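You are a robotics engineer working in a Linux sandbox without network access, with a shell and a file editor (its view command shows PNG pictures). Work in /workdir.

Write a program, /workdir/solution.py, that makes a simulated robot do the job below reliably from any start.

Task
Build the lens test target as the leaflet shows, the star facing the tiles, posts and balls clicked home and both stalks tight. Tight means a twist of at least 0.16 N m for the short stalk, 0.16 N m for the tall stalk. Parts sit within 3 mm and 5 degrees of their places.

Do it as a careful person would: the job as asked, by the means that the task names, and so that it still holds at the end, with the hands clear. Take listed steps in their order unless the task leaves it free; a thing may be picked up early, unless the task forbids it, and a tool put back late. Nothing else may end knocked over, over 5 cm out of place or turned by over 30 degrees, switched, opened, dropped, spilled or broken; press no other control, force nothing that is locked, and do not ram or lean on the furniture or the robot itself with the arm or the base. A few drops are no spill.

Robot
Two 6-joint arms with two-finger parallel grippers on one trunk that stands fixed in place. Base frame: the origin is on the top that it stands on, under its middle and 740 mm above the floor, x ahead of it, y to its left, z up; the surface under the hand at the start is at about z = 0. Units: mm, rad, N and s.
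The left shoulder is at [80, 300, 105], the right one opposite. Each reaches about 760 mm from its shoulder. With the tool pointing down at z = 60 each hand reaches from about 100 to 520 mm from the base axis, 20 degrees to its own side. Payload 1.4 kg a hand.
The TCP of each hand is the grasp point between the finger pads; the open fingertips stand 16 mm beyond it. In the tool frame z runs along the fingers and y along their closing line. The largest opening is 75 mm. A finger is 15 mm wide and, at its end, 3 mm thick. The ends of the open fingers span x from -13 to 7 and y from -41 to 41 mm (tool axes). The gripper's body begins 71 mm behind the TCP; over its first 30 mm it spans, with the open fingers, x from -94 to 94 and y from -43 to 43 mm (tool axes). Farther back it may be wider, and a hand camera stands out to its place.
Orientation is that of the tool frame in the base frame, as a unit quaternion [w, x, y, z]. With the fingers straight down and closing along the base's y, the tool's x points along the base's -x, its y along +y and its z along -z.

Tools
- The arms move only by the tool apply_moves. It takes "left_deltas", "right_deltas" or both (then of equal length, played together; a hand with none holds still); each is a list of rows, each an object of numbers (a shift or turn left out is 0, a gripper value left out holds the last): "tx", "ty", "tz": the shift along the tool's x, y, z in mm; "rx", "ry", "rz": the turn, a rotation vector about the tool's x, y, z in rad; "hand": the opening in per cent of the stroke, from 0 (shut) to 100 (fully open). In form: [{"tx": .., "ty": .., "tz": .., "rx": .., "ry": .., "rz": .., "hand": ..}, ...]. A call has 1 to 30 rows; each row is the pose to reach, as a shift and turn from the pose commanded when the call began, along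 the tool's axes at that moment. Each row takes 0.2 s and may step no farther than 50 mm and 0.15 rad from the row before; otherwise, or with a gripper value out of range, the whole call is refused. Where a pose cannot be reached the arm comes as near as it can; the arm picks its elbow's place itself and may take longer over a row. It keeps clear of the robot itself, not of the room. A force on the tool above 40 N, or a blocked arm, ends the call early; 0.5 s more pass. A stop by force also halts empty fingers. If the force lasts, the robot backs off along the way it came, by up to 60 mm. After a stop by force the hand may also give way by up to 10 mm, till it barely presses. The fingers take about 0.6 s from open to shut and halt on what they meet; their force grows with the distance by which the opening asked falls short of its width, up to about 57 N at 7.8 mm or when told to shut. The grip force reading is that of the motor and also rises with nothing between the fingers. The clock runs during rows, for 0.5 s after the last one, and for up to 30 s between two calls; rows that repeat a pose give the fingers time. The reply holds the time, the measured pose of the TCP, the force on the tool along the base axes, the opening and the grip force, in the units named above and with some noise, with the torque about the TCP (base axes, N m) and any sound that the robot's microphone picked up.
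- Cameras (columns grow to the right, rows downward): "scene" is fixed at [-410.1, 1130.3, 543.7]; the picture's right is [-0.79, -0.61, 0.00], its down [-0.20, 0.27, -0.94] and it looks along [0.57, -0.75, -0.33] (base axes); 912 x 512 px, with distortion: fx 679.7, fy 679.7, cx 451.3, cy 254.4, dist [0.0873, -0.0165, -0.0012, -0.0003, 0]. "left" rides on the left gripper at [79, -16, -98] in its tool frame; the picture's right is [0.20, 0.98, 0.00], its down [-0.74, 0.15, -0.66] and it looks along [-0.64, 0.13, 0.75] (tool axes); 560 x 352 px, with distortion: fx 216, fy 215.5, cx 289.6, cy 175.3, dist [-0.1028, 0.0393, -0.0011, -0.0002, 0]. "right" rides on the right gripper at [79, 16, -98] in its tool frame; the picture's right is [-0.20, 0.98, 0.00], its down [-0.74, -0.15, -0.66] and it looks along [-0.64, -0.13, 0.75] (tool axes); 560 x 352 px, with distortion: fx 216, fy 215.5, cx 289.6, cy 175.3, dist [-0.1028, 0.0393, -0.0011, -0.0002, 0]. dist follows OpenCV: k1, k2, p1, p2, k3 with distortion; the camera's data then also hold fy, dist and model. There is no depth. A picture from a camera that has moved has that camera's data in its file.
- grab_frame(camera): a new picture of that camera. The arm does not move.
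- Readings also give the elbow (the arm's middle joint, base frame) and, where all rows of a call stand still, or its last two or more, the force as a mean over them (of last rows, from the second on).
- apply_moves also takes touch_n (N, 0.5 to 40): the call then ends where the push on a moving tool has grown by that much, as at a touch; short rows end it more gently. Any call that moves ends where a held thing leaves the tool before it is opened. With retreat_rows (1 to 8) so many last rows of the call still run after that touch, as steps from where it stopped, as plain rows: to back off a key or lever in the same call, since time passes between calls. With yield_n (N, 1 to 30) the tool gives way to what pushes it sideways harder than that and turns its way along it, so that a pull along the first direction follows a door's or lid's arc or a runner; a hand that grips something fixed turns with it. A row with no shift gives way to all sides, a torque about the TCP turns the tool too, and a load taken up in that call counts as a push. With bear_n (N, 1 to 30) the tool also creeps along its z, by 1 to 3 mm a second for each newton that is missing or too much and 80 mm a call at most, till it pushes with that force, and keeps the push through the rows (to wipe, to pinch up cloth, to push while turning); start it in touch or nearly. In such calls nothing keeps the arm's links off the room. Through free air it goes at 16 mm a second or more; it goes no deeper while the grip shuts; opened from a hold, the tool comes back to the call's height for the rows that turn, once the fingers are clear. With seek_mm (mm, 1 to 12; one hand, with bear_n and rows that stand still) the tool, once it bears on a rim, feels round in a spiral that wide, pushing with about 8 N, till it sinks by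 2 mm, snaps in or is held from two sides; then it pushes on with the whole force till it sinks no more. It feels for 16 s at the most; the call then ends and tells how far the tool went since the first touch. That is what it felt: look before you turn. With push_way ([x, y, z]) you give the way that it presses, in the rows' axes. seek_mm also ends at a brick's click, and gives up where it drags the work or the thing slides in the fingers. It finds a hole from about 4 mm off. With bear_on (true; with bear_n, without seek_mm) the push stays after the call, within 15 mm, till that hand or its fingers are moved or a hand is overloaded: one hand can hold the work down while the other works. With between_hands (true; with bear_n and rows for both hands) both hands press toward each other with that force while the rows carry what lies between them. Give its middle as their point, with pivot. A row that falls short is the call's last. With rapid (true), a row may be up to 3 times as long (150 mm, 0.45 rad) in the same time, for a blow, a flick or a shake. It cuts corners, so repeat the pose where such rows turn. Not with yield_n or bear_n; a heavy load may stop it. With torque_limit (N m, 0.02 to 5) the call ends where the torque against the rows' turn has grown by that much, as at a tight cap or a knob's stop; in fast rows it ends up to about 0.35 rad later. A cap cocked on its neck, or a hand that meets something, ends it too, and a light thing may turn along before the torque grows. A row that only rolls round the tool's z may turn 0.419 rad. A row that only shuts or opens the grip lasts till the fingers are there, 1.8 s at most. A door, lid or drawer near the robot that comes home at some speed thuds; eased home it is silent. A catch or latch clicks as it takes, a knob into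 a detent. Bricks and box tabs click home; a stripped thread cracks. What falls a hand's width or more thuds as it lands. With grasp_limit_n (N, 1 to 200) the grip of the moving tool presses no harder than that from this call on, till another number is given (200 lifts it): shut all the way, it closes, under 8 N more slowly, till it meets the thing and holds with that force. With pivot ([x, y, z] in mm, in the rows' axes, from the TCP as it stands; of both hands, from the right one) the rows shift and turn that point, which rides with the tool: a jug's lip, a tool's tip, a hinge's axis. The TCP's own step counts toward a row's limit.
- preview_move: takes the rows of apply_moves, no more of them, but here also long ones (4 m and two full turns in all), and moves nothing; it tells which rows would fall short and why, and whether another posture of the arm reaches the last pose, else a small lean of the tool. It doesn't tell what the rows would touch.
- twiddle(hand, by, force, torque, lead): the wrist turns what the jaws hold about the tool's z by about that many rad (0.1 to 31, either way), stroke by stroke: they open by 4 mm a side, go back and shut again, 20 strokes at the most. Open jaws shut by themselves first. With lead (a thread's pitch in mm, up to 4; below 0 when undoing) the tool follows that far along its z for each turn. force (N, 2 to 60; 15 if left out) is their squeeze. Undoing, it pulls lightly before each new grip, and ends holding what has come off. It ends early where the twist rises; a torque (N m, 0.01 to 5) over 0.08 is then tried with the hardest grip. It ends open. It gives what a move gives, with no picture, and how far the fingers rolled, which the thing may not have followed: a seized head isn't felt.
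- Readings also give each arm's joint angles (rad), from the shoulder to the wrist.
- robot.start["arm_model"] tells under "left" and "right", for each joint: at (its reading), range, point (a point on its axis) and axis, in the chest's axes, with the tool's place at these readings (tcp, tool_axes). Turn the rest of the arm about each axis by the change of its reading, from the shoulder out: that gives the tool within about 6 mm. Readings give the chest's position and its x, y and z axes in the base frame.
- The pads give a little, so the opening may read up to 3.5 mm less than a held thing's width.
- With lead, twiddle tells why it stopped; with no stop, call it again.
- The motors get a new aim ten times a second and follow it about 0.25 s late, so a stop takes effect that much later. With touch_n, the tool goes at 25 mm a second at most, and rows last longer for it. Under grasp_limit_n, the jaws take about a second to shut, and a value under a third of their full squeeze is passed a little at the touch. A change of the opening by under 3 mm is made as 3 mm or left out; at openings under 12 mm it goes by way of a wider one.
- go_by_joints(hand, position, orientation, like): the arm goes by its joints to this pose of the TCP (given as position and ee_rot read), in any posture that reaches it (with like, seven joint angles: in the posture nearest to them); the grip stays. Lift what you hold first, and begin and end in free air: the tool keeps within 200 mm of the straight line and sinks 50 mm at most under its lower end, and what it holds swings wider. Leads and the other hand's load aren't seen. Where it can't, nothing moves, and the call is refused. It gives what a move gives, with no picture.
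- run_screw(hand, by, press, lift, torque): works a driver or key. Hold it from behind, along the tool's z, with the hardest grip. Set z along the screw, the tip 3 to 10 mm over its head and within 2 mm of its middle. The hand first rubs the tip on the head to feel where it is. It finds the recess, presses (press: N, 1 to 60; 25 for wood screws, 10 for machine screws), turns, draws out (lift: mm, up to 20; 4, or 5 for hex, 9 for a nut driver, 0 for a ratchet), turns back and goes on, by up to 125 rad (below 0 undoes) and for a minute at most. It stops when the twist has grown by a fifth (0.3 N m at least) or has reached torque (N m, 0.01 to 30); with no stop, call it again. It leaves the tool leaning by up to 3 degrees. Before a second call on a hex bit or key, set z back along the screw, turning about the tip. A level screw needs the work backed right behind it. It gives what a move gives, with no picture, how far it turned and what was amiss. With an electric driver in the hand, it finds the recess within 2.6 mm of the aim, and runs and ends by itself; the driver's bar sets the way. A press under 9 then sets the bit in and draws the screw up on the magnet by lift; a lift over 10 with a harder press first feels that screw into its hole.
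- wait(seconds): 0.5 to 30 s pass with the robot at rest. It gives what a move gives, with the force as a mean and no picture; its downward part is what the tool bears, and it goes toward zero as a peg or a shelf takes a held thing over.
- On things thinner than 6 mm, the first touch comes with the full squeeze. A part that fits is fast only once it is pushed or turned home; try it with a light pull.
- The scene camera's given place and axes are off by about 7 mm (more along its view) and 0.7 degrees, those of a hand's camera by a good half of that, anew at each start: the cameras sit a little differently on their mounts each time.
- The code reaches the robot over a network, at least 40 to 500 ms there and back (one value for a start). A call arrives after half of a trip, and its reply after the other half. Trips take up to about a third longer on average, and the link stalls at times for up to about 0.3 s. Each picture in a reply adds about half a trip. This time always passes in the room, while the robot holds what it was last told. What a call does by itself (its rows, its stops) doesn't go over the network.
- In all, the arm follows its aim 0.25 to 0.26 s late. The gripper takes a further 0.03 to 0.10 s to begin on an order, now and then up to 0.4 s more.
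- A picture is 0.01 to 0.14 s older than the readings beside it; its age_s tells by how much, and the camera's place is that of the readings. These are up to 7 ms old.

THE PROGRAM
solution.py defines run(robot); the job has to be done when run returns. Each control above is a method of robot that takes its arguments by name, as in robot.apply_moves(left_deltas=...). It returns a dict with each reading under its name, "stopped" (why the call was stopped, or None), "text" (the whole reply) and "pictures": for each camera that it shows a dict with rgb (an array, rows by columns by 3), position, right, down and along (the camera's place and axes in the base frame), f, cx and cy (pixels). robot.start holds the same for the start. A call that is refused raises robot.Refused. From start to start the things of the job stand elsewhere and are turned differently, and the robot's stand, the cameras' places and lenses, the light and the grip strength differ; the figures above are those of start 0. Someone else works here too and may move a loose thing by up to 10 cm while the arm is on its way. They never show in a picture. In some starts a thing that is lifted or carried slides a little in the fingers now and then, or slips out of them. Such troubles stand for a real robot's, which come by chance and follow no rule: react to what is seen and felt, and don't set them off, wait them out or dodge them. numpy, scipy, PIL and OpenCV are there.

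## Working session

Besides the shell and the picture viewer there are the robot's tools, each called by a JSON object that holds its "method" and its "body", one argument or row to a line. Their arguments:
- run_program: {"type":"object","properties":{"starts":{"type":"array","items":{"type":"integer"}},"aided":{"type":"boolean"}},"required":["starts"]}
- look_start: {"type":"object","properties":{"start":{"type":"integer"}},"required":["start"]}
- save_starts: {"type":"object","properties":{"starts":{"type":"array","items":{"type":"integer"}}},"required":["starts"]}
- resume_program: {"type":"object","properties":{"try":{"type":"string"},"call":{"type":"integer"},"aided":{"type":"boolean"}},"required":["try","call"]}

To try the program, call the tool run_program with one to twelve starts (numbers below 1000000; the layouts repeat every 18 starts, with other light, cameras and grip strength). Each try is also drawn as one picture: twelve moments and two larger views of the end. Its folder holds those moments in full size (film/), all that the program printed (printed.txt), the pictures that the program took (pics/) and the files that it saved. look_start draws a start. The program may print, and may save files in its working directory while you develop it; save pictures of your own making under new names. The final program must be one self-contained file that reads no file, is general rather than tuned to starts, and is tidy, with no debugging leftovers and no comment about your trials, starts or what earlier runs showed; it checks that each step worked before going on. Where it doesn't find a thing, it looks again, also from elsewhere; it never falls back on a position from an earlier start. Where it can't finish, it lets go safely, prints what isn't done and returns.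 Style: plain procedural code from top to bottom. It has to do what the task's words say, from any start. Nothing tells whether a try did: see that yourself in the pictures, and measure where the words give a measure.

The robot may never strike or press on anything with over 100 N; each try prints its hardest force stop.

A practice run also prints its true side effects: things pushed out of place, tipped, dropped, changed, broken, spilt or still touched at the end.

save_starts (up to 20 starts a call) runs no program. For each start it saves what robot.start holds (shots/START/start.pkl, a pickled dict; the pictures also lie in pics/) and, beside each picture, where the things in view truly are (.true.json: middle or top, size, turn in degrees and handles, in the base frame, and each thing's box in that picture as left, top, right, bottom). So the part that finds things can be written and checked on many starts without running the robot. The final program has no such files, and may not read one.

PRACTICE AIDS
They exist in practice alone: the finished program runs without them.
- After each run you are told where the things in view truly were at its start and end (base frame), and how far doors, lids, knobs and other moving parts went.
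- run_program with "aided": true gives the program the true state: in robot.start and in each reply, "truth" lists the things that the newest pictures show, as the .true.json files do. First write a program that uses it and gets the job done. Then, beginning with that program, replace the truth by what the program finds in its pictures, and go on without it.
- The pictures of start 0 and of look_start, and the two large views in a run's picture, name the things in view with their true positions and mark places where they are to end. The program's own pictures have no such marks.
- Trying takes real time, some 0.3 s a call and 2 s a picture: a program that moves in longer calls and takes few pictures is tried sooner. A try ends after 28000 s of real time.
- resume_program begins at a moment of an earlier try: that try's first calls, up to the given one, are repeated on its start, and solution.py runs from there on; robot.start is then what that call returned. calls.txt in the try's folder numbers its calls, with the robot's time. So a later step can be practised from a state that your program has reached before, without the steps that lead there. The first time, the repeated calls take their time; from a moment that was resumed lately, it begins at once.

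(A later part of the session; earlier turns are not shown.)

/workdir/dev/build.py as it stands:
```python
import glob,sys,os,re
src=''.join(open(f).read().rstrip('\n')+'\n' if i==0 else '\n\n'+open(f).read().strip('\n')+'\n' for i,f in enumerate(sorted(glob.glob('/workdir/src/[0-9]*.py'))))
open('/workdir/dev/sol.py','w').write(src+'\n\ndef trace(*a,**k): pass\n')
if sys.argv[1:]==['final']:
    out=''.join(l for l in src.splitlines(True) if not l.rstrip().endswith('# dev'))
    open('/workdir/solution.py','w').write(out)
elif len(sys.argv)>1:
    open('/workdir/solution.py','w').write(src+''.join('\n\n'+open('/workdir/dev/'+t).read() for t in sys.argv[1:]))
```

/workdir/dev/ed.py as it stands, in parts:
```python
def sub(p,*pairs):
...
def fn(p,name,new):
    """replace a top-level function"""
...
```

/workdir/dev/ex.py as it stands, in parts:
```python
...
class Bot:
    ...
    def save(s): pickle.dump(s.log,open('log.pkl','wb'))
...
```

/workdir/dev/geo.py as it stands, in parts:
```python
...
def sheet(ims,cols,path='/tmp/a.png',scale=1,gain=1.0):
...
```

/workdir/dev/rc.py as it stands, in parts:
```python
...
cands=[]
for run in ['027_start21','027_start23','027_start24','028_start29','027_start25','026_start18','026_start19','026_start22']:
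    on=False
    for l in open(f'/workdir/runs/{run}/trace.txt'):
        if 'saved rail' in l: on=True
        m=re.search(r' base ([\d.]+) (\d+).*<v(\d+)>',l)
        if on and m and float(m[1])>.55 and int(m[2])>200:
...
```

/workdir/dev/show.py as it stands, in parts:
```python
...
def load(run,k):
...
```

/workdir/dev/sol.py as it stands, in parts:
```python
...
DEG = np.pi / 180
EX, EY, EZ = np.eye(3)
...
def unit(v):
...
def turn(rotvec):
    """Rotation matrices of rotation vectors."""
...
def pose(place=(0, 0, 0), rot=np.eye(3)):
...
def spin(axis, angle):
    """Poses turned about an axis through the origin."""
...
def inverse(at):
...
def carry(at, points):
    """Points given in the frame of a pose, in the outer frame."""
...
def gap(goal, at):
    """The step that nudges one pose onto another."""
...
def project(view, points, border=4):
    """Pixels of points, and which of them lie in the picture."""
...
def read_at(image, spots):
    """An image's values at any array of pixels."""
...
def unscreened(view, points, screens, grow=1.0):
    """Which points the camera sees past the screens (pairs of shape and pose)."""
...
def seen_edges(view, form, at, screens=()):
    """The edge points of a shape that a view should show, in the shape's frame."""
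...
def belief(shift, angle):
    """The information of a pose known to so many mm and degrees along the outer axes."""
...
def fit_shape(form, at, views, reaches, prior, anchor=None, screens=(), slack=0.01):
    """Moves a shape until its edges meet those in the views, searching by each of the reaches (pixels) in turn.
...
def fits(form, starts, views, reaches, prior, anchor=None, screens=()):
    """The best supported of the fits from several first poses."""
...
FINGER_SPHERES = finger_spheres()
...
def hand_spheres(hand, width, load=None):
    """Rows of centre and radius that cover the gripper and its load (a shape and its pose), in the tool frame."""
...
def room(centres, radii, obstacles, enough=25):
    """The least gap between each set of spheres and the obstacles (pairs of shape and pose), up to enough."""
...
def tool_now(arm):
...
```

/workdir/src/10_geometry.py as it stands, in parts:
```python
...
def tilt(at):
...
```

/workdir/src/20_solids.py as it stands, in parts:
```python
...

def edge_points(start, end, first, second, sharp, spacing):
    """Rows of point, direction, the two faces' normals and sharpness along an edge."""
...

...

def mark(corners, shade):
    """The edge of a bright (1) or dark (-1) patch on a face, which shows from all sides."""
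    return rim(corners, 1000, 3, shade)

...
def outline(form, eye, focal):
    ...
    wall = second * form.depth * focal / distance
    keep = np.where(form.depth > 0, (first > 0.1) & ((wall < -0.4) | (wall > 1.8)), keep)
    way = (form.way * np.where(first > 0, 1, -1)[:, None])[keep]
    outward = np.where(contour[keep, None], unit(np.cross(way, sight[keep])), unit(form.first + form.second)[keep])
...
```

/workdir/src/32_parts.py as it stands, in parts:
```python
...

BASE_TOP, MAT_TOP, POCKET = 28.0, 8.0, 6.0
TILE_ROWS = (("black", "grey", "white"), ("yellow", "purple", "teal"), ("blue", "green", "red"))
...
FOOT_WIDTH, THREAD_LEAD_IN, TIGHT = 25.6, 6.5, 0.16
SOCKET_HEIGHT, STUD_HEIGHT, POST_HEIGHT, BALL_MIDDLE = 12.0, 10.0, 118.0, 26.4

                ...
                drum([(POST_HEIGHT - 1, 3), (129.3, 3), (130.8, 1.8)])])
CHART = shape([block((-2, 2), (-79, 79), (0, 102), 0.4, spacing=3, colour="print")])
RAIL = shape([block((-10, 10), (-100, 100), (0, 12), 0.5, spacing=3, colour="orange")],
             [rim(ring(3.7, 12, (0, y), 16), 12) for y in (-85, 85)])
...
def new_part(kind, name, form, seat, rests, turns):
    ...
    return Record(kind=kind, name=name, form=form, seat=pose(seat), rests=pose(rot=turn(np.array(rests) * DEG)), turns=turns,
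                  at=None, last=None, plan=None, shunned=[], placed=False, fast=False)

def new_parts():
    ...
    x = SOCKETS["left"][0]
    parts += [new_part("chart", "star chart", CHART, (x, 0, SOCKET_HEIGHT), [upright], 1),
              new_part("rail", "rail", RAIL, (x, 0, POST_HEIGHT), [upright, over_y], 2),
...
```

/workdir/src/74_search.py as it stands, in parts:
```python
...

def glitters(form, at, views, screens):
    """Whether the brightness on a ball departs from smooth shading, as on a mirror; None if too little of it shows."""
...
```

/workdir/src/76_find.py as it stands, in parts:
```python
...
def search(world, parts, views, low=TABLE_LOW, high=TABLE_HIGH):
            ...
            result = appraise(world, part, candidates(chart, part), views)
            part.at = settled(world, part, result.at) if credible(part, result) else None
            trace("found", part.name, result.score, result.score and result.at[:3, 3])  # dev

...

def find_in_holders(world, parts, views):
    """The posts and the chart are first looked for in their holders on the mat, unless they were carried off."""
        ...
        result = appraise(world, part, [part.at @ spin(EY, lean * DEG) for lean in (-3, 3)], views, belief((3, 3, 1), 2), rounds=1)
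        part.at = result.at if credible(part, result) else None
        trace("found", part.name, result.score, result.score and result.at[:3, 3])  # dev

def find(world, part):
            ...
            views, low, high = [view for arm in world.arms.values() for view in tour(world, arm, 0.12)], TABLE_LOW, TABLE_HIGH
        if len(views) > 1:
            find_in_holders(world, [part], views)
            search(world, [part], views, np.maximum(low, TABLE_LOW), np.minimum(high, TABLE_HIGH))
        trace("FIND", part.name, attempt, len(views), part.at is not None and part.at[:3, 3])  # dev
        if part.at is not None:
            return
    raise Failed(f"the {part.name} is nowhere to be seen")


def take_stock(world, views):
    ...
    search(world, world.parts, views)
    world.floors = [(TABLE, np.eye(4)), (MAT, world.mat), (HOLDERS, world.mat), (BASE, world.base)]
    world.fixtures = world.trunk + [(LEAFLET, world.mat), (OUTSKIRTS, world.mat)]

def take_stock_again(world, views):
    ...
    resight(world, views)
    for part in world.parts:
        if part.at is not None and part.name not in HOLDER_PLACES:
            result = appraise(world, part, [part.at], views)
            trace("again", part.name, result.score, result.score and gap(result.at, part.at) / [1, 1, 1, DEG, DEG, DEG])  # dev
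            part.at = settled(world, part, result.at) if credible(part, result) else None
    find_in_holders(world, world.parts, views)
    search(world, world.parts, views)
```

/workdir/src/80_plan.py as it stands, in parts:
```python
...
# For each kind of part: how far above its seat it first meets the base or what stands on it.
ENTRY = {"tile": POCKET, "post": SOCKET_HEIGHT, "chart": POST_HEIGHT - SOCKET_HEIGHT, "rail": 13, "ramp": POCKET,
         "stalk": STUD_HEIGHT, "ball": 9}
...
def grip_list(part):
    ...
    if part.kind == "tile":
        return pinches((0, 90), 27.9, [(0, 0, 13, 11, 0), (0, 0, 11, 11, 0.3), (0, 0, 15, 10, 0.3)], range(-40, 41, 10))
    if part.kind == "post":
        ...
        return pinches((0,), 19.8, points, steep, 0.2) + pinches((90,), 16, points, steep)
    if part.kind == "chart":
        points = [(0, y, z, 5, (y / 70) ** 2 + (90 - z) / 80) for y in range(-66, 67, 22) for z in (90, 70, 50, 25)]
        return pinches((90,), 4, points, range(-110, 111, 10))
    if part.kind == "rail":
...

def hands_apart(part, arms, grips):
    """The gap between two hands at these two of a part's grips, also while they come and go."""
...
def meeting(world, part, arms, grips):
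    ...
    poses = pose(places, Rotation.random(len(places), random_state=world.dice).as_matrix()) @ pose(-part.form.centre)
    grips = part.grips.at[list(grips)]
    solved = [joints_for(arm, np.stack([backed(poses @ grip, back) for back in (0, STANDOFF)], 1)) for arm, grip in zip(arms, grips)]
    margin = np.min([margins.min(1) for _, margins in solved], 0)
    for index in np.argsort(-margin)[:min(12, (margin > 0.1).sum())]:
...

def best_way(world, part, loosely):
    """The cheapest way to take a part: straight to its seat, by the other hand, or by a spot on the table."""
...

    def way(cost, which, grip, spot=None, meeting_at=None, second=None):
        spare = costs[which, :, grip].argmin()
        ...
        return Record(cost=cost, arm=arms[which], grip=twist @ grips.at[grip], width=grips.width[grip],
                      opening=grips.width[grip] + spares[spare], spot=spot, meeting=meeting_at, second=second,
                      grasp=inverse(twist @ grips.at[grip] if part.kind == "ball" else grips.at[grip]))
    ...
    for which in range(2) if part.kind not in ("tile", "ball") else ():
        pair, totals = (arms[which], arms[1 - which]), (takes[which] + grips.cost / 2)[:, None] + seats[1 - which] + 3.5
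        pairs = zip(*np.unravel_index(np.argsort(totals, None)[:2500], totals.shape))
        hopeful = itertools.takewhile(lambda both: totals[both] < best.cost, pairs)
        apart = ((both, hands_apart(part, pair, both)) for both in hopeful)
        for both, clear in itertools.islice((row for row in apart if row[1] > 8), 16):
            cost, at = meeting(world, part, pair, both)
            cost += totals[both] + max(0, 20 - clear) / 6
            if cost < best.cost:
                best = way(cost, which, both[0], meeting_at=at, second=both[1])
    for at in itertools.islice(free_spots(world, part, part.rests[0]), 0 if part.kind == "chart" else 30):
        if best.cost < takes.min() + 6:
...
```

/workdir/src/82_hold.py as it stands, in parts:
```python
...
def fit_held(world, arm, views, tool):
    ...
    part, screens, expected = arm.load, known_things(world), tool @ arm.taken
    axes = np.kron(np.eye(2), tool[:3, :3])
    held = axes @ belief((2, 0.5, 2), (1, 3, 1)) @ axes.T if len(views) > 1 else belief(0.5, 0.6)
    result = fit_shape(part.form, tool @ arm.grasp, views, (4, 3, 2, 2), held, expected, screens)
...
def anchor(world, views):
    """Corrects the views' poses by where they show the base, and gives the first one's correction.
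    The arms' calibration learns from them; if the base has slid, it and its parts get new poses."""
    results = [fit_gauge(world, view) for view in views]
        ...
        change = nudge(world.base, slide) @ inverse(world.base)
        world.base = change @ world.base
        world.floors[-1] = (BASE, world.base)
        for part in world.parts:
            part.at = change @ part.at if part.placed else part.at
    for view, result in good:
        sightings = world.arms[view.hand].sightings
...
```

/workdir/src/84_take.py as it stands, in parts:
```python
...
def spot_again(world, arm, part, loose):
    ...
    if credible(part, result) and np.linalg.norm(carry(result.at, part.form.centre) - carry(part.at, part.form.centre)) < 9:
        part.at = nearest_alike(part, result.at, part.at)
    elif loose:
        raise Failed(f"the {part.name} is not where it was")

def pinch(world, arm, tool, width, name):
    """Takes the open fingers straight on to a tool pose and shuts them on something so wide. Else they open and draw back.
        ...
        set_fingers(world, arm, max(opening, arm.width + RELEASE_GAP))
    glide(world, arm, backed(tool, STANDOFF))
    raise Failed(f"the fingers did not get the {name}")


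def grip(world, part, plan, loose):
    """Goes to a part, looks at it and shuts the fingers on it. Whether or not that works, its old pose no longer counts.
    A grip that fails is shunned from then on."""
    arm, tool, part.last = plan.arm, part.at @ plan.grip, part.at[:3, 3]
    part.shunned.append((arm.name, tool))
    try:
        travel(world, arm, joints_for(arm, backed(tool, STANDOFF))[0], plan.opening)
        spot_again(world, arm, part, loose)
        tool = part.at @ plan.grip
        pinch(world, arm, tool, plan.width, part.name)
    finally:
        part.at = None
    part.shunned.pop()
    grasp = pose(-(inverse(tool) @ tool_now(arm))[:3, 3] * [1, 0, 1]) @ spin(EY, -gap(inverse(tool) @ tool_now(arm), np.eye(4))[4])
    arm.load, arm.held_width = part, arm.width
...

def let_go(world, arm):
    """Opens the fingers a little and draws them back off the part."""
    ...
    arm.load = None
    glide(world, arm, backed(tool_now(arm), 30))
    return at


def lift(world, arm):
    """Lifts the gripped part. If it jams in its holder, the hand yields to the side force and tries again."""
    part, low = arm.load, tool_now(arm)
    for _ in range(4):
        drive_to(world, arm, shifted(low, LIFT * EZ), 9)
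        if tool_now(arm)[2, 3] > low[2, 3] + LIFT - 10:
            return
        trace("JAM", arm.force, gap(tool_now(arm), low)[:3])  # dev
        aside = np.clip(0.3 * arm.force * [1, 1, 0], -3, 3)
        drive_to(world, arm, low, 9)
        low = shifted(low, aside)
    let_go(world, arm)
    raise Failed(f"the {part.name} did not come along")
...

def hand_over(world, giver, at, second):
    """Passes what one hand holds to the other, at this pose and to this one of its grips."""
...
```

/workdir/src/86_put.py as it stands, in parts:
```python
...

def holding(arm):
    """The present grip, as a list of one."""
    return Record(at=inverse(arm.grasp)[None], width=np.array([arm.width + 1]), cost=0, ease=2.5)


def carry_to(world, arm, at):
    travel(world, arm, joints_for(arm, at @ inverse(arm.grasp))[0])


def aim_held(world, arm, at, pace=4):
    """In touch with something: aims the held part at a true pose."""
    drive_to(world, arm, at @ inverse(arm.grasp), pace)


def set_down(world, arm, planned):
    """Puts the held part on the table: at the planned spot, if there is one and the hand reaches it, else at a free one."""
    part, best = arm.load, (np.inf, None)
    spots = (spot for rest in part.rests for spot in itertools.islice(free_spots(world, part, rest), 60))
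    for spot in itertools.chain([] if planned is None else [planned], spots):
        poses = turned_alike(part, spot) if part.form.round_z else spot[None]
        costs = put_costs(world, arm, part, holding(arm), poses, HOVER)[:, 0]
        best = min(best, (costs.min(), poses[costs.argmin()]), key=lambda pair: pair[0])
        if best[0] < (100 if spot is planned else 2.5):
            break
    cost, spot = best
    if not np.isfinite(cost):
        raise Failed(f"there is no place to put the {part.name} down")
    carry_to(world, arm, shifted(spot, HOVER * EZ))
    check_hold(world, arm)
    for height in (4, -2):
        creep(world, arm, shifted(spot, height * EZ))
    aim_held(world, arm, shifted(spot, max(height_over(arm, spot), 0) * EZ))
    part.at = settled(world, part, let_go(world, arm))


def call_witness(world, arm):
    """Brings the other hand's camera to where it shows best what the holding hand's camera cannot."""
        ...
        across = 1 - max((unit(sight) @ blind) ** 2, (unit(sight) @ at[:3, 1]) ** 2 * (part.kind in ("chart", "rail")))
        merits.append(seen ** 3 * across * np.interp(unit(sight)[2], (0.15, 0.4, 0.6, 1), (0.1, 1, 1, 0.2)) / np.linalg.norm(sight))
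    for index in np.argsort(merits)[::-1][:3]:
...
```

```bash
cd /workdir/dev; export OMP_NUM_THREADS=1; python3 - <<'E'
from ed import *
sub('20_solids.py',("keep = np.where(form.depth > 0, (first > 0.1) & ((wall < -0.4) | (wall > 1.8)), keep)",
 "keep = np.where(form.depth > 0, (first > 0.1) & ((wall < -0.4) | (wall > 1.8)), keep)\n    keep = np.where(form.depth == FLAT, first > 0.3, keep)"),
 ('''def mark(corners, shade):
    """The edge of a bright (1) or dark (-1) patch on a face, which shows from all sides."""
    return rim(corners, 1000, 3, shade)''','''def mark(corners, shade, spacing=3.0):
    """The edge of a bright (1) or dark (-1) patch on a face."""
    return rim(corners, FLAT, spacing, shade)'''),
 ('''def edge_points(''','''FLAT = 1000.0


def edge_points('''))
sub('32_parts.py',("BASE_TOP, MAT_TOP, POCKET = 28.0, 8.0, 6.0","BASE_TOP, MAT_TOP, POCKET = 28.0, 8.0, 7.0"),
 ("SOCKET_HEIGHT, STUD_HEIGHT, POST_HEIGHT, BALL_MIDDLE = 12.0, 10.0, 118.0, 26.4","SOCKET_HEIGHT, STUD_HEIGHT, POST_HEIGHT, GROOVE_FOOT, BALL_MIDDLE = 12.0, 10.0, 118.0, 14.0, 26.4"),
 ("(x, 0, SOCKET_HEIGHT), [upright], 1)","(x, 0, GROOVE_FOOT), [upright], 1)"),
 ('''CHART = shape([block((-2, 2), (-79, 79), (0, 102), 0.4, spacing=3, colour="print")])
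''','''# The chart's face as it is seen, from its middle, and the black patches on it: the star's spokes and the broader bars.
FACE = pose((-2, 0, 51), np.array([-EY, EZ, -EX]).T)
INK = ([carry(spin(EZ, -spoke * 15 * DEG), np.array([(16, 0, 0), (15.86, -2.09, 0), (43.5, -5.73, 0), (43.9, 0, 0)])) for spoke in range(24)]
       + [oblong(x, y, 0, 20.8, width) for x in (-56.2, 56.2)
          for y, width in ((39.2, 5), (27.9, 5), (17, 4), (8.1, 4), (-0.5, 3), (-7.3, 3))])
CHART = shape([block((-2, 2), (-79, 79), (0, 102), 0.4, spacing=3, colour="print")], [mark(carry(FACE, patch), -1, 6) for patch in INK])
'''))
sub('80_plan.py',('"chart": POST_HEIGHT - SOCKET_HEIGHT','"chart": POST_HEIGHT - GROOVE_FOOT'))
E
python3 build.py; cat > rc2.py <<'E'
import re,glob,sys
from show import *
R=8
xs,ys=np.meshgrid(np.arange(-80,80,1/R),np.arange(52,-52,-1/R))
P=carry(FACE,np.stack([xs,ys,0*xs],-1))
seat=[p for p in new_parts() if p.kind=='chart'][0].seat
tot=0;n=0
for run in ['027_start21','027_start23','027_start24','028_start29','027_start25','026_start18','026_start19','026_start22']:
    on=False
    for l in open(f'/workdir/runs/{run}/trace.txt'):
        if 'saved rail' in l: on=True
        m=re.search(r' base ([\d.]+) (\d+).*<v(\d+)>',l)
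        if on and m and float(m[1])>.55 and int(m[2])>200:
            v,items,tool=load(run,m[3]);at=items[0][1]@seat
            eye=carry(inverse(at),v.at[:3,3])-[0,0,51]
            u,ok=project(v,carry(at,P[::40,::40]))
            seen=unscreened(v,carry(at,P[::40,::40].reshape(-1,3)),v.screens).mean()
            q=-eye[0]/np.linalg.norm(eye)**2*ok.mean()**3*seen**3
            if q<0.0018: continue
            face=shape(CHART.solids,CHART.rims)
            for k in ('point','way','first','second','sharp','bevel','shade','depth'): setattr(face,k,getattr(CHART,k)[CHART.depth>0])
            r=fit_shape(face,at,[v],(3,2,2,2),belief(3,2))
            print(run,m[3],'%.4f'%q,eye.round(),'%.2f'%r.support,r.count,gap(r.at@FACE,at@FACE)/[1,1,1,DEG,DEG,DEG])
            if r.support>0.6:
                im=read_at(v.rgb,project(v,carry(r.at,P))[0]).mean(2);tot=tot+im/np.percentile(im,80)*q**2;n+=q**2
im=tot/n;np.save('/tmp/face.npy',im)
def edges(prof,coord):
    g=np.gradient(cv2.GaussianBlur(prof[:,None],(0,0),2)[:,0]);a=np.abs(g);k=[i for i in range(3,len(g)-3) if a[i]==a[i-3:i+4].max() and a[i]>0.008]
    return np.array([coord[i] for i in k])
for side in (-1,1): print(side,edges(im[:,np.abs(xs[0]*side-56)<7].mean(1),ys[:,0]))
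e=edges(im[(np.abs(ys[:,0]-39.2)<1.3)].mean(0),xs[0]);print(e)
e=edges(im[(np.abs(ys[:,0]-27.9)<1.3)].mean(0),xs[0]);print(e[[0,1,2,-3,-2,-1]])
rs=np.arange(30,46,.1);out=0
for s in range(24):
    a=-(s*15+3.75)*DEG;out=out+read_at(im.astype(np.float32),np.c_[(rs*np.cos(a)+80)*R,(52-rs*np.sin(a))*R])
print(edges(out/24,rs))
an=np.arange(-5,12,.1);out=0
for s in range(24):
    a=-(s*15+an)*DEG;out=out+read_at(im.astype(np.float32),np.c_[(36*np.cos(a)+80)*R,(52-36*np.sin(a))*R])
print(edges(out/24,an))
sheet([np.repeat((np.clip(im*220,0,255)).astype(np.uint8)[...,None],3,2)],1)
E
python3 rc2.py
```

```text
027_start21 83 0.0021 [-250.  -88.  194.] 0.89 380 [ 0.01 -0.14  0.34  0.02 -0.08  0.16]
027_start21 87 0.0021 [-250.  -89.  193.] 0.88 380 [-0.06 -0.22  0.2   0.02 -0.05  0.12]
027_start21 95 0.0024 [-207.  191.   82.] 0.93 384 [-0.34 -0.68  0.08 -0.07 -0.09 -0.16]
027_start21 98 0.0024 [-207.  191.   81.] 0.93 384 [-0.48 -0.55  0.1  -0.09 -0.13 -0.17]
027_start21 148 0.0025 [-203.   97.  179.] 0.94 384 [-0.59 -0.77  0.5  -0.03 -0.06  0.02]
027_start21 151 0.0026 [-200. -128.  123.] 0.94 384 [-0.34 -0.52  0.2   0.04 -0.33 -0.07]
027_start23 91 0.0022 [-178.   31.  170.] 0.93 384 [-0.16  0.92 -0.27 -0.01 -0.25 -0.13]
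027_start23 138 0.0034 [-274.   70.   10.] 0.94 384 [ 0.23  0.65 -0.03  0.07  0.05 -0.21]
027_start23 139 0.0020 [-306.  215.   87.] 0.11 384 [ 0.68  0.27  0.43 -1.33 -0.86  0.31]
027_start23 142 0.0020 [-306.  215.   87.] 0.39 384 [ 0.17  0.66 -0.08 -0.41 -0.39  0.2 ]
027_start23 143 0.0032 [-295.   62.    4.] 0.94 384 [ 0.66  0.55 -0.09  0.07  0.05 -0.5 ]
027_start23 159 0.0018 [-204.  164.  177.] 0.92 378 [-0.22  0.53 -0.4  -0.22 -0.02 -0.27]
027_start23 160 0.0029 [-213.   59.  137.] 0.93 384 [ 0.88  0.4  -0.19 -0.    0.14 -0.34]
027_start24 92 0.0028 [-176.   49.  167.] 0.93 384 [ 0.57 -1.26 -0.38 -0.15 -0.16 -0.51]
027_start24 95 0.0028 [-177.   48.  167.] 0.93 384 [ 0.59 -1.44 -0.28 -0.06 -0.21 -0.44]
027_start24 101 0.0029 [-152.  154.   67.] 0.91 384 [ 0.32 -1.49 -0.23 -0.16 -0.11 -0.47]
027_start24 104 0.0029 [-152.  154.   67.] 0.92 384 [ 0.36 -1.63 -0.29 -0.15 -0.12 -0.49]
027_start24 135 0.0035 [-271.   66.   11.] 0.94 384 [ 0.51 -1.23  0.01  0.08 -0.03 -0.27]
027_start24 140 0.0032 [-294.   61.    4.] 0.94 384 [ 0.87 -1.23 -0.08  0.05  0.14 -0.5 ]
028_start29 91 0.0021 [-287.  -59.  232.] 0.92 384 [-0.54  0.02  0.8   0.09 -0.06  0.12]
028_start29 95 0.0021 [-287.  -59.  233.] 0.92 384 [-0.65  0.02  0.9   0.05 -0.08  0.09]
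028_start29 99 0.0021 [-287.  -58.  233.] 0.92 384 [-0.44  0.06  0.76 -0.   -0.02  0.03]
028_start29 103 0.0024 [-219.   13.  205.] 0.91 384 [-0.49  0.01  0.27 -0.02 -0.17  0.16]
028_start29 107 0.0024 [-219.   14.  204.] 0.91 384 [-0.38  0.2   0.38 -0.16 -0.19  0.06]
028_start29 111 0.0025 [-233.  -17.  179.] 0.91 384 [-0.26 -0.22 -0.8  -0.19 -0.45  0.2 ]
027_start25 103 0.0027 [-197.    1.  145.] 0.89 384 [ 0.95  0.62  0.46  0.05 -0.11 -0.18]
027_start25 194 0.0026 [-266.   63.  170.] 0.92 384 [ 0.45  0.57  0.01 -0.05 -0.1  -0.15]
027_start25 195 0.0022 [-246.  146.  175.] 0.92 384 [ 0.9   0.18 -0.33 -0.07 -0.08 -0.21]
027_start25 199 0.0022 [-292.  168.  142.] 0.92 384 [ 1.01  0.09 -0.42 -0.01  0.07 -0.14]
027_start25 200 0.0026 [-333.   57.  118.] 0.92 384 [ 0.6   0.59 -0.3   0.04  0.2   0.04]
027_start25 215 0.0024 [-287.  114.  157.] 0.92 384 [ 0.55  0.51  0.11 -0.08 -0.07 -0.15]
027_start25 216 0.0024 [-274.  101.  167.] 0.91 384 [ 0.61  0.56  0.24 -0.06  0.02 -0.11]
027_start25 220 0.0025 [-311.   63.  150.] 0.92 384 [ 0.71  0.56  0.24 -0.01 -0.25 -0.1 ]
027_start25 226 0.0025 [-273.   95.  137.] 0.91 384 [ 0.59  0.45  0.    0.07 -0.19 -0.02]
027_start25 240 0.0023 [-281.  120.  176.] 0.92 384 [ 0.96  0.47 -0.47  0.07 -0.07 -0.07]
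027_start25 242 0.0029 [-256.  -64.  137.] 0.89 384 [ 0.88  0.97 -0.29  0.22 -0.2   0.32]
027_start25 246 0.0025 [-274.   96.  136.] 0.91 384 [ 0.86  0.32 -0.28  0.1  -0.05 -0.1 ]
026_start18 94 0.0021 [-217.  -47.  191.] 0.90 376 [-0.51  1.05  0.6  -0.   -0.56  0.01]
026_start18 147 0.0018 [-252.   32.  -20.] 0.85 339 [ 1.09  0.9  -0.22  0.14 -0.11 -0.15]
026_start18 151 0.0019 [-252.   35.  -20.] 0.85 344 [ 0.78  0.67 -0.12  0.16 -0.15 -0.2 ]
026_start18 155 0.0020 [-255.   39.  -21.] 0.85 350 [ 0.77  0.64 -0.28  0.24  0.01 -0.18]
026_start18 159 0.0021 [-253.   40.  -29.] 0.86 358 [ 1.03  0.72 -0.34  0.29  0.33 -0.1 ]
026_start18 163 0.0021 [-252.   36.  -38.] 0.87 361 [ 1.11  0.89 -0.38  0.21  0.48  0.07]
026_start18 174 0.0022 [-258.   35.    5.] 0.85 356 [ 1.26  1.01 -0.14  0.12 -0.57 -0.04]
026_start18 178 0.0021 [-258.   38.    2.] 0.86 355 [ 1.14  0.74 -0.03  0.16 -0.56 -0.11]
026_start18 182 0.0023 [-260.   40.   -0.] 0.85 362 [ 1.2   0.89  0.01  0.13 -0.34 -0.02]
026_start18 186 0.0024 [-259.   37.   -6.] 0.85 365 [ 1.16  0.83 -0.14  0.17 -0.15  0.01]
026_start18 190 0.0019 [-260.   35.    3.] 0.85 345 [ 1.15  0.88 -0.05  0.14 -0.6  -0.01]
026_start18 197 0.0018 [-248.   32.   11.] 0.86 339 [ 0.91  0.83 -0.2   0.17 -0.77  0.25]
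026_start18 201 0.0019 [-259.   35.    1.] 0.86 346 [ 0.78  0.79  0.13  0.07 -0.69  0.01]
026_start18 205 0.0021 [-256.   37.    1.] 0.86 353 [ 1.33  0.91 -0.04  0.05 -0.5  -0.13]
026_start18 209 0.0022 [-256.   39.   -6.] 0.85 361 [ 1.07  0.79  0.01  0.09 -0.04  0.  ]
026_start18 213 0.0023 [-260.   40.   -6.] 0.85 364 [ 1.07  0.67  0.01  0.07 -0.24 -0.07]
026_start18 217 0.0022 [-259.   35.   -6.] 0.85 359 [ 0.95  0.76  0.09  0.03 -0.09  0.03]
026_start19 105 0.0024 [-195.   -7.  152.] 0.92 380 [ 0.04 -0.88  0.69 -0.02 -0.12  0.15]
-1 [ 41.38  36.62  30.12  25.25  18.75  14.88   9.75   5.88   0.62  -2.12  -6.12  -9.   -12.75 -15.12 -17.75 -20.12 -22.62 -24.5  -26.25 -28.12 -29.88 -31.38 -32.62 -34.
 -35.38 -38.5  -49.88]
1 [ 41.25  36.5   30.    25.12  18.62  14.88   9.62   5.75   0.75  -2.25  -6.12  -9.   -12.75 -15.12 -17.75 -20.12 -22.62 -24.5  -26.25 -28.12 -29.75 -31.25 -32.62 -33.88
 -35.25 -38.38 -49.75]
[-72.25 -66.62 -46.   -21.12 -16.   -10.38  -5.12   0.     5.    10.5   16.12  45.88  66.5   73.62]
[-73.75 -72.62 -66.62  45.88  66.5   73.75]
[43.9]
[0.1 7.4]
```

View /tmp/a.png

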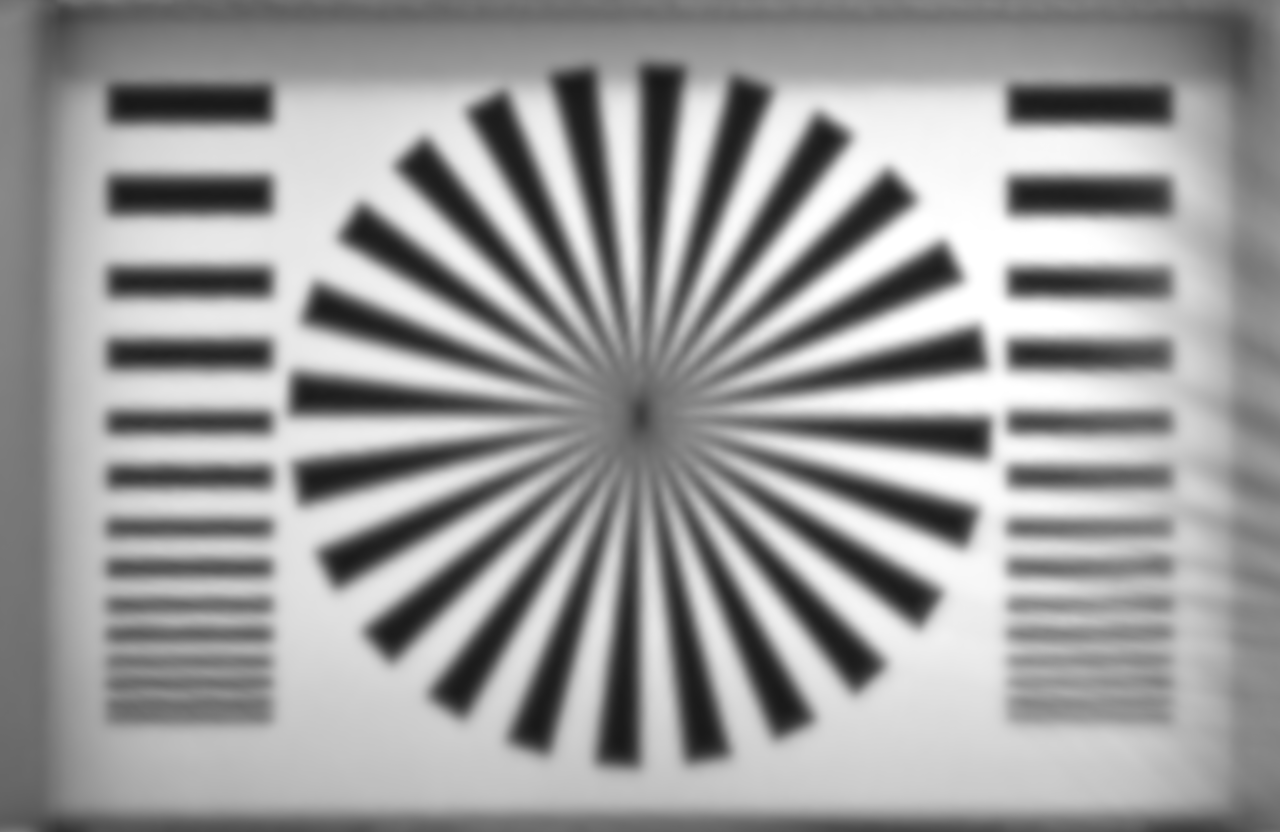

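```bash
cd /workdir/dev; export OMP_NUM_THREADS=1; python3 - <<'E'
from ed import *
sub('32_parts.py',('''np.array([(16, 0, 0), (15.86, -2.09, 0), (43.5, -5.73, 0), (43.9, 0, 0)])) for spoke in range(24)]
       + [oblong(x, y, 0, 20.8, width) for x in (-56.2, 56.2)
          for y, width in ((39.2, 5), (27.9, 5), (17, 4), (8.1, 4), (-0.5, 3), (-7.3, 3))])''',
'''np.array([(9.5, 0, 0), (9.42, -1.24, 0), (43.5, -5.73, 0), (43.9, 0, 0)]))
        for spoke in range(24)]
       + [oblong(x, y, 0, 20.7, width) for x in (-56.25, 56.25)
          for y, width in ((39, 4.9), (27.7, 4.9), (16.8, 3.9), (7.8, 3.9), (-0.7, 2.9), (-7.5, 2.9))])'''))
sub('74_search.py',('''def glitters(''','''def read_print(view, at, screens):
    """Poses of the chart, slid and turned in its plane, in which its print best matches a view; none if the view hardly shows it."""
    face, step = at @ FACE, 1.25
    grid = level_grid(step, (-130, -110), (130, 110))
    spots, seen = project(view, carry(face, grid))
    seen &= unscreened(view, carry(face, grid.reshape(-1, 3)), view.screens + screens).reshape(seen.shape)
    if unit(view.at[:3, 3] - face[:3, 3]) @ face[:3, 2] < 0.3 or seen.mean() < 0.1:
        return []
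    light = np.log(read_at(view.rgb, spots).mean(2) + 10)
    field = np.clip(light - cv2.blur(light, (9, 9)), -0.4, 0.4) * seen
    patch = level_grid(step / 2, (-70, -47), (70, 47))
    ink = np.zeros(patch.shape[:2], np.float32)
    cv2.fillPoly(ink, [np.round((corners[:, 1::-1] + (47, 70)) * 32 / step).astype(np.int32) for corners in INK], 1, shift=4)
    values, yaws = (cv2.blur(ink, (18, 18)) - ink).ravel(), np.arange(-36, 37, 1.5) * DEG
    scores = np.array([swept(field, patch.reshape(-1, 3), values, yaw, step) for yaw in yaws])
    poses = []
    for _ in range(3):
        best, *cell = np.unravel_index(scores.argmax(), scores.shape)
        poses.append(face @ pose(grid[tuple(cell)], turn(yaws[best] * EZ)) @ inverse(FACE))
        scores[np.abs(yaws - yaws[best]) < 6 * DEG] = 0
    return poses


def glitters('''))
E
python3 build.py; cat > rc3.py <<'E'
import re,glob,sys,time
from show import *
ims=[]
for run in sys.argv[1:]:
    on=False
    for l in open(f'/workdir/runs/{run}/trace.txt'):
        if '== saved' in l: on='chart' in l
        m=re.search(r' witness <v(\d+)>',l)
        if on and m:
            v,items,tool=load(run,m[1]);at=items[1][1];t=time.time()
            ps=read_print(v,at,[])
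            rs=[fit_shape(CHART,p,[v],(3,2,2),belief(3,2)) for p in ps]
            if not rs: print(run,m[1],'none',unit(v.at[:3,3]-(at@FACE)[:3,3])@(at@FACE)[:3,2]);continue
            r=max(rs,key=lambda r:r.support)
            print(run,m[1],np.array([x.support for x in rs]),r.count,gap(r.at,at)/[1,1,1,DEG,DEG,DEG],'%.1fs'%(time.time()-t))
E
python3 rc3.py 028_start26 028_start28 028_start29 027_start21 027_start23 027_start24 027_start25 026_start18 026_start19 026_start20 026_start22
```

```text
028_start26 105 [0.86 0.66 0.6 ] 513 [ 0.5   4.5  -3.16  2.88 -0.54  0.1 ] 0.2s
028_start26 109 [0.87 0.6  0.68] 511 [ 0.27  5.02  0.22  1.05 -0.68  0.12] 0.2s
028_start26 113 [0.83 0.65 0.66] 555 [ 0.19 24.13 -1.25 13.06 -0.4   0.02] 0.2s
028_start26 117 [0.85 0.66 0.66] 509 [ 0.8  28.21 -0.01 15.85 -1.46 -0.21] 0.2s
028_start26 121 [0.86 0.66 0.68] 529 [ 1.44 36.89  0.17 21.05 -1.65 -0.65] 0.2s
028_start26 125 [0.79 0.64 0.63] 599 [ 2.68 36.08  1.7  20.54 -3.42 -1.64] 0.2s
028_start26 129 [0.83 0.56 0.54] 459 [ 4.09 36.04 -0.76 20.51 -4.18 -1.43] 0.2s
028_start26 133 [0.81 0.57 0.58] 486 [ 3.31 35.64  8.98 19.75 -3.09 -0.95] 0.2s
028_start26 137 [0.82 0.57 0.6 ] 489 [ 3.72 35.03  7.92 19.65 -3.31 -1.79] 0.2s
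028_start26 141 [0.85 0.65 0.68] 478 [ 2.81 34.54 18.08 18.62 -2.52 -1.33] 0.2s
028_start26 145 [0.83 0.68 0.66] 461 [ 2.74 25.19 20.97 14.38 -2.1  -1.6 ] 0.2s
028_start26 149 [0.85 0.64 0.67] 532 [ 2.87 38.11 22.78 19.32 -1.8  -2.01] 0.2s
028_start28 113 [0.85 0.62 0.63] 483 [  7.53  24.39 -13.23  14.29  -3.75  -0.91] 0.2s
028_start28 117 [0.72 0.62 0.63] 496 [  7.55  20.11 -12.17  13.78  -3.86  -0.67] 0.2s
028_start28 121 [0.85 0.63 0.61] 487 [  8.2   21.03 -10.51  13.74  -3.51  -0.53] 0.2s
028_start28 125 [0.63 0.61 0.58] 559 [  4.6   21.63 -10.84  12.97  -4.22  -0.97] 0.2s
028_start29 84 [0.84 0.63 0.67] 498 [ 1.51 -0.28  0.22 -0.72 -0.54 -0.24] 0.2s
027_start21 76 [0.83 0.67 0.58] 525 [ 0.41 -0.1  -0.11 -0.12 -0.35 -0.18] 0.2s
027_start23 84 [0.86 0.65 0.58] 560 [ 0.2   4.2  -0.36  0.17 -0.83 -0.2 ] 0.2s
027_start24 84 [0.86 0.6  0.64] 518 [-0.4   0.09 -0.29  0.11 -0.78 -0.54] 0.2s
027_start25 91 [0.83 0.62 0.6 ] 517 [ 0.52 -0.04 -1.06 -0.16 -1.04  0.27] 0.2s
027_start25 95 [0.8  0.61 0.6 ] 525 [ 0.11  3.   -0.84 -0.18 -1.16  0.74] 0.2s
026_start18 83 [0.84 0.58 0.66] 515 [ 0.95 -0.06 -1.96 -0.16 -0.71 -0.25] 0.2s
026_start19 90 [0.89 0.67 0.6 ] 526 [ 1.1   0.02 -1.45 -0.17 -0.84  0.22] 0.2s
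026_start19 94 [0.89 0.68 0.61] 518 [ 0.47  0.31 -1.66  0.25 -0.51 -0.05] 0.2s
026_start20 90 [0.88 0.65 0.63] 544 [-1.84 -3.44 -0.99  0.11 -0.11 -0.34] 0.2s
026_start20 94 [0.75 0.62 0.59] 541 [-1.54  7.44 -1.03 -0.52  0.42 -0.48] 0.2s
026_start22 114 [0.86 0.58 0.64] 527 [-2.26  1.68  0.97  0.09 -1.02  1.36] 0.2s
026_start22 118 [0.86 0.66 0.61] 521 [ 1.54 -0.08  0.22 -0.24 -0.34  0.73] 0.2s
```

```bash
cd /workdir/dev; export OMP_NUM_THREADS=1; cp -r ../src ../src_028; python3 - <<'E'
from ed import *
fn('74_search.py','read_print','''def read_print(view, at, screens):
    """The pose of the chart, slid and turned in its plane, in which its print best matches a view."""
    face, step = at @ FACE, 1.25
    grid = level_grid(step, (-130, -110), (130, 110))
    spots, seen = project(view, carry(face, grid))
    seen &= unscreened(view, carry(face, grid.reshape(-1, 3)), view.screens + screens).reshape(seen.shape)
    light = np.log(read_at(view.rgb, spots).mean(2) + 10)
    field = np.clip(light - cv2.blur(light, (9, 9)), -0.4, 0.4) * seen
    patch = level_grid(step / 2, (-70, -47), (70, 47))
    ink = np.zeros(patch.shape[:2], np.float32)
    cv2.fillPoly(ink, [np.round((corners[:, 1::-1] + (47, 70)) * 32 / step).astype(np.int32) for corners in INK], 1, shift=4)
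    values, yaws = (cv2.blur(ink, (18, 18)) - ink).ravel(), np.arange(-36, 37, 1.5) * DEG
    scores = np.array([swept(field, patch.reshape(-1, 3), values, yaw, step) for yaw in yaws])
    best, row, column = np.unravel_index(scores.argmax(), scores.shape)
    return face @ pose(grid[row, column], turn(yaws[best] * EZ)) @ inverse(FACE)


def fit_print(views, at, screens):
    """Fits the chart, near this pose, in the views that face its print; None if there is no such view."""
    views = [view for view in views if len(seen_edges(view, CHART, at, screens)[0]) > 280]
    starts = [read_print(view, at, screens) for view in views]
    return fits(CHART, starts, views, (4, 3, 2, 2), belief(3, 2), None, screens) if views else None
''')
sub('32_parts.py',("at=None, last=None, plan=None, shunned=[], placed=False, fast=False)","at=None, last=None, lost=False, plan=None, shunned=[], placed=False, fast=False)"))
sub('76_find.py',('''        if len(views) > 1:
            find_in_holders(world, [part], views)
            search(world, [part], views, np.maximum(low, TABLE_LOW), np.minimum(high, TABLE_HIGH))
        trace("FIND", part.name, attempt, len(views), part.at is not None and part.at[:3, 3])  # dev
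        if part.at is not None:
            return
''','''        if len(views) > 1:
            part.at, part.lost = None, False
            find_in_holders(world, [part], views)
            search(world, [part], views, np.maximum(low, TABLE_LOW), np.minimum(high, TABLE_HIGH))
        trace("FIND", part.name, attempt, len(views), part.at is not None and part.at[:3, 3])  # dev
        if part.at is not None and not part.lost:
            return
'''),
('''def find_in_holders(''','''def squared(world, part, at):
    """A part in its holder may lean, but stands square with it."""
    return pose(at[:3, 3], swing(EZ, at[:3, 2]) @ world.mat[:3, :3]) if in_holder(world, part, at[:3, 3]) and tilt(at) < 0.3 else at


def find_in_holders('''),
("        part.at = result.at if credible(part, result) else None\n","        part.at = squared(world, part, result.at) if credible(part, result) else None\n"),
("            part.at = settled(world, part, result.at) if credible(part, result) else None\n            trace(\"found\"","            part.at = squared(world, part, settled(world, part, result.at)) if credible(part, result) else None\n            trace(\"found\""),
('''    world.floors = [(TABLE, np.eye(4)), (MAT, world.mat), (HOLDERS, world.mat), (BASE, world.base)]
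''','''    world.floors = [(TABLE, np.eye(4)), (MAT, world.mat), (HOLDERS, world.mat), (BASE, world.base)]
'''))
sub('80_plan.py',("[(0, 0, 13, 11, 0), (0, 0, 11, 11, 0.3), (0, 0, 15, 10, 0.3)]","[(0, 0, 14.5, 11, 0), (0, 0, 12.5, 11, 0.3), (0, 0, 16, 10.5, 0.3)]"))
fn('80_plan.py','hands_apart','''def standoff(part, grip):
    """How far a hand has to draw back from a grip to be clear of the part."""
    backs = np.arange(STANDOFF, 131, 10)
    fingertips = carry(backed(grip, backs[:, None]), FINGER_SPHERES[:, :3])
    return backs[np.argmax(room(fingertips, FINGER_SPHERES[:, 3], [(part.form, np.eye(4))], 12))]


def hands_apart(arms, grips, widths):
    """The gap between two hands at two grips of a part, also while they come and go."""
    hands = [hand_spheres(arm.name, width + WIDE_GAP) for arm, width in zip(arms, widths)]
    near, far = ([carry(backed(grip, back), hand[:, :3]) for hand, grip in zip(hands, grips)] for back in (0, 25))
    return min((cdist(one, two) - hands[0][:, 3:] - hands[1][:, 3]).min() for one, two in (near, (near[0], far[1]), (far[0], near[1])))
''')
sub('80_plan.py',('''    grips = part.grips.at[list(grips)]
    solved = [joints_for(arm, np.stack([backed(poses @ grip, back) for back in (0, STANDOFF)], 1)) for arm, grip in zip(arms, grips)]
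''','''    solved = [joints_for(arm, np.stack([poses @ grip, backed(poses @ grip, standoff(part, grip))], 1)) for arm, grip in zip(arms, grips)]
'''),
('''def best_way(''','''def best_meeting(world, part, giver, firsts, totals, bound):
    """The cheapest hand-over that costs less than a bound, if any. totals: the costs of each first grip with each of the part's."""
    arms, best = (giver, world.arms[OTHER[giver.name]]), Record(cost=bound, at=None)
    tries = 16
    for first, second in zip(*np.unravel_index(np.argsort(totals, None)[:2500], totals.shape)):
        if not totals[first, second] < best.cost or not tries:
            break
        grips = (firsts.at[first], part.grips.at[second])
        clear = hands_apart(arms, grips, (firsts.width[first], part.grips.width[second]))
        if clear > 8:
            cost, at = meeting(world, part, arms, grips)
            cost, tries = cost + totals[first, second] + max(0, 20 - clear) / 6, tries - 1
            if cost < best.cost:
                best = Record(cost=cost, at=at, first=first, second=second)
    return best if best.at is not None else None


def best_way('''),
("def way(cost, which, grip, spot=None, meeting_at=None, second=None):","def way(cost, which, grip, spot=None, passing=None):"),
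("spot=spot, meeting=meeting_at, second=second,","spot=spot, passing=passing,"),
('''        pair, totals = (arms[which], arms[1 - which]), (takes[which] + grips.cost / 2)[:, None] + seats[1 - which] + 3.5
        pairs = zip(*np.unravel_index(np.argsort(totals, None)[:2500], totals.shape))
        hopeful = itertools.takewhile(lambda both: totals[both] < best.cost, pairs)
        apart = ((both, hands_apart(part, pair, both)) for both in hopeful)
        for both, clear in itertools.islice((row for row in apart if row[1] > 8), 16):
            cost, at = meeting(world, part, pair, both)
            cost += totals[both] + max(0, 20 - clear) / 6
            if cost < best.cost:
                best = way(cost, which, both[0], meeting_at=at, second=both[1])
''','''        totals = (takes[which] + grips.cost / 2)[:, None] + seats[1 - which] + 3.5
        passing = best_meeting(world, part, arms[which], grips, totals, best.cost)
        best = way(passing.cost, which, passing.first, passing=passing) if passing else best
'''))
sub('82_hold.py',('''    axes = np.kron(np.eye(2), tool[:3, :3])
''','''    result = fit_print(views, tool @ arm.grasp, screens) if part.kind == "chart" else None
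    if result: trace("print", result.support, result.count, gap(result.at, tool @ arm.grasp) / [1, 1, 1, DEG, DEG, DEG])  # dev
    if result and result.support > 0.7:
        arm.grasp = arm.taken = inverse(tool) @ result.at
        return
    axes = np.kron(np.eye(2), tool[:3, :3])
'''),
("if the base has slid, it and its parts get new poses.","if the base has slid, it and all on its mat get new poses."),
('''        world.base = change @ world.base
        world.floors[-1] = (BASE, world.base)
        for part in world.parts:
            part.at = change @ part.at if part.placed else part.at
''','''        for part in world.parts:
            if part.at is not None and floor_at(world, part.at[:3, 3]) > 0:
                part.at = change @ part.at
        world.base, world.mat = change @ world.base, change @ world.mat
        world.floors[1:] = [(form, change @ at) for form, at in world.floors[1:]]
'''))
sub('84_take.py',("        part.at = nearest_alike(part, result.at, part.at)\n","        part.at = squared(world, part, nearest_alike(part, result.at, part.at))\n"))
fn('84_take.py','grip','''def grip(world, part, plan, loose):
    """Goes to a part, looks at it and shuts the fingers on it.
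    If that fails, the part counts as lost and the grip is shunned from then on."""
    arm, tool, part.last, part.lost = plan.arm, part.at @ plan.grip, part.at[:3, 3], True
    part.shunned.append((arm.name, tool))
    travel(world, arm, joints_for(arm, backed(tool, plan.standoff))[0], plan.opening)
    spot_again(world, arm, part, loose)
    tool = part.at @ plan.grip
    pinch(world, arm, tool, plan.width, part.name, plan.standoff)
    part.shunned.pop()
    grasp = pose(-(inverse(tool) @ tool_now(arm))[:3, 3] * [1, 0, 1]) @ spin(EY, -gap(inverse(tool) @ tool_now(arm), np.eye(4))[4])
    arm.load, arm.held_width, part.at, part.lost = part, arm.width, None, False
    arm.grasp = arm.taken = grasp @ plan.grasp
''')
sub('84_take.py',("def pinch(world, arm, tool, width, name):","def pinch(world, arm, tool, width, name, back=STANDOFF):"),
("    glide(world, arm, backed(tool, STANDOFF))\n    raise","    glide(world, arm, backed(tool, back))\n    raise"),
("def let_go(world, arm):","def let_go(world, arm, back=30):"),
("glide(world, arm, backed(tool_now(arm), 30))\n    return at","glide(world, arm, backed(tool_now(arm), back))\n    return at"))
sub('80_plan.py',("opening=grips.width[grip] + spares[spare], spot=spot,","opening=grips.width[grip] + spares[spare], standoff=STANDOFF, spot=spot,"))
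fn('84_take.py','lift','''def lift(world, arm):
    """Lifts the gripped part. If it jams in its holder, the hand yields to where it has been pulled, and tries again."""
    part, height = arm.load, tool_now(arm)[2, 3] + LIFT
    for _ in range(4):
        drive_to(world, arm, shifted(tool_now(arm), (height - tool_now(arm)[2, 3]) * EZ), 9)
        if tool_now(arm)[2, 3] > height - 10:
            return
        trace("JAM", arm.force, height - tool_now(arm)[2, 3])  # dev
        drive_to(world, arm, shifted(tool_now(arm), np.clip(0.3 * arm.force * [1, 1, 0], -2, 2) - 3 * EZ), 9)
    part.at, part.lost = let_go(world, arm), True
    raise Failed(f"the {part.name} did not come along")
''')
fn('84_take.py','hand_over','''def holding(arm):
    """The present grip, as a list of one."""
    return Record(at=inverse(arm.grasp)[None], width=np.array([arm.width + 1]), cost=0, ease=2.5)


def carry_to(world, arm, at):
    travel(world, arm, joints_for(arm, at @ inverse(arm.grasp))[0])


def new_meeting(world, giver):
    """A hand-over from the present grip: if it can be, to a grip with which the other hand can seat the part."""
    part, calm = giver.load, at_rest(world)
    costs = np.minimum(seat_costs(calm, calm.arms[OTHER[giver.name]], part, part.grips)[0], 20 + part.grips.cost)
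    passing = best_meeting(calm, part, calm.arms[giver.name], holding(giver), costs[None], np.inf)
    if passing is None:
        raise Failed(f"the other hand cannot take the {part.name}")
    return passing


def hand_over(world, giver, passing):
    """Passes what one hand holds to the other."""
    part, taker = giver.load, world.arms[OTHER[giver.name]]
    park(world, taker)
    carry_to(world, giver, passing.at)
    check_hold(world, giver)
    part.at, tool, width = nearest_alike(part, held_pose(giver), passing.at), part.grips.at[passing.second], part.grips.width[passing.second]
    try:
        grip(world, part, Record(arm=taker, grip=tool, grasp=inverse(tool), width=width, opening=width + WIDE_GAP,
                                 standoff=standoff(part, tool)), False)
    finally:
        part.at = None
    let_go(world, giver, standoff(part, inverse(giver.grasp)))
    park(world, giver)
    check_hold(world, taker)
    return taker
''')
sub('86_put.py',('''def holding(arm):
    """The present grip, as a list of one."""
    return Record(at=inverse(arm.grasp)[None], width=np.array([arm.width + 1]), cost=0, ease=2.5)


def carry_to(world, arm, at):
    travel(world, arm, joints_for(arm, at @ inverse(arm.grasp))[0])


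''','''# For each kind of part: how deep it is first lowered into its seat, and how deep it has to get to count as entered.
PROBES = {"tile": (8, 1.5), "post": (9, 4.5), "chart": (7, 2.5), "rail": (8, 3.5), "ramp": (8, 1.5), "stalk": (THREAD_LEAD_IN, 3.25),
          "ball": (8.5, 4.25)}


'''),
('''        costs = put_costs(world, arm, part, holding(arm), poses, HOVER)[:, 0]
''','''        poses = shifted(poses[:, None], drops[:, None] * EZ).reshape(-1, 4, 4)
        costs = put_costs(world, arm, part, holding(arm), poses, HOVER)[:, 0] + np.resize(drops, len(poses))
'''),
('''at the planned spot, if there is one and the hand reaches it, else at a free one."""
    part, best = arm.load, (np.inf, None)
''','''at the planned spot, if there is one and the hand reaches it, else at a free one.
    Where the fingers are in the way, it is let go a little above the spot."""
    part, best, drops = arm.load, (np.inf, None), np.array([0, 5, 10, 20])
'''),
("if best[0] < (100 if spot is planned else 2.5):","if best[0] < (10 if spot is planned else 2.5):"),
('''        merits.append(seen ** 3 * across *''','''        if part.kind == "chart":
            seen *= np.clip(len(seen_edges(Record(**dict(vars(other.view), at=camera)), CHART, at, screens)[0]) / 500, 0.1, 1)
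        merits.append(seen ** 3 * across *'''))
E
grep -n "def shifted" -A6 ../src/10_geometry.py; grep -n "def tilt" -A4 ../src/10_geometry.py;  grep -n "def swing" -A8 ../src/10_geometry.py; grep -n "def pose" -A10 ../src/10_geometry.py
```

```text
80:def shifted(at, shift):
81-    return pose(shift) @ at
82-
83-
84-def swing(start, end):
85-    """The smallest rotation that takes one direction to another."""
86-    axis = np.cross(unit(start), unit(end))
95:def tilt(at):
96-    return np.arccos(np.clip(at[..., 2, 2], -1, 1))
97-
98-
99-# ---------------------------------------------------------------- arm kinematics
84:def swing(start, end):
85-    """The smallest rotation that takes one direction to another."""
86-    axis = np.cross(unit(start), unit(end))
87-    angle = np.arctan2(np.linalg.norm(axis, axis=-1), (unit(start) * unit(end)).sum(-1))
88-    return turn(unit(axis) * angle[..., None])
89-
90-
91-def heading(at):
92-    return np.arctan2(at[1, 0], at[0, 0])
43:def pose(place=(0, 0, 0), rot=np.eye(3)):
44-    place = np.asarray(place, float)
45-    out = np.zeros(np.broadcast_shapes(place.shape[:-1], rot.shape[:-2]) + (4, 4))
46-    out[..., :3, :3], out[..., :3, 3], out[..., 3, 3] = rot, place, 1
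47-    return out
48-
49-
50-def spin(axis, angle):
51-    """Poses turned about an axis through the origin."""
52-    return pose(rot=turn(np.multiply.outer(angle, axis)))
53-
```

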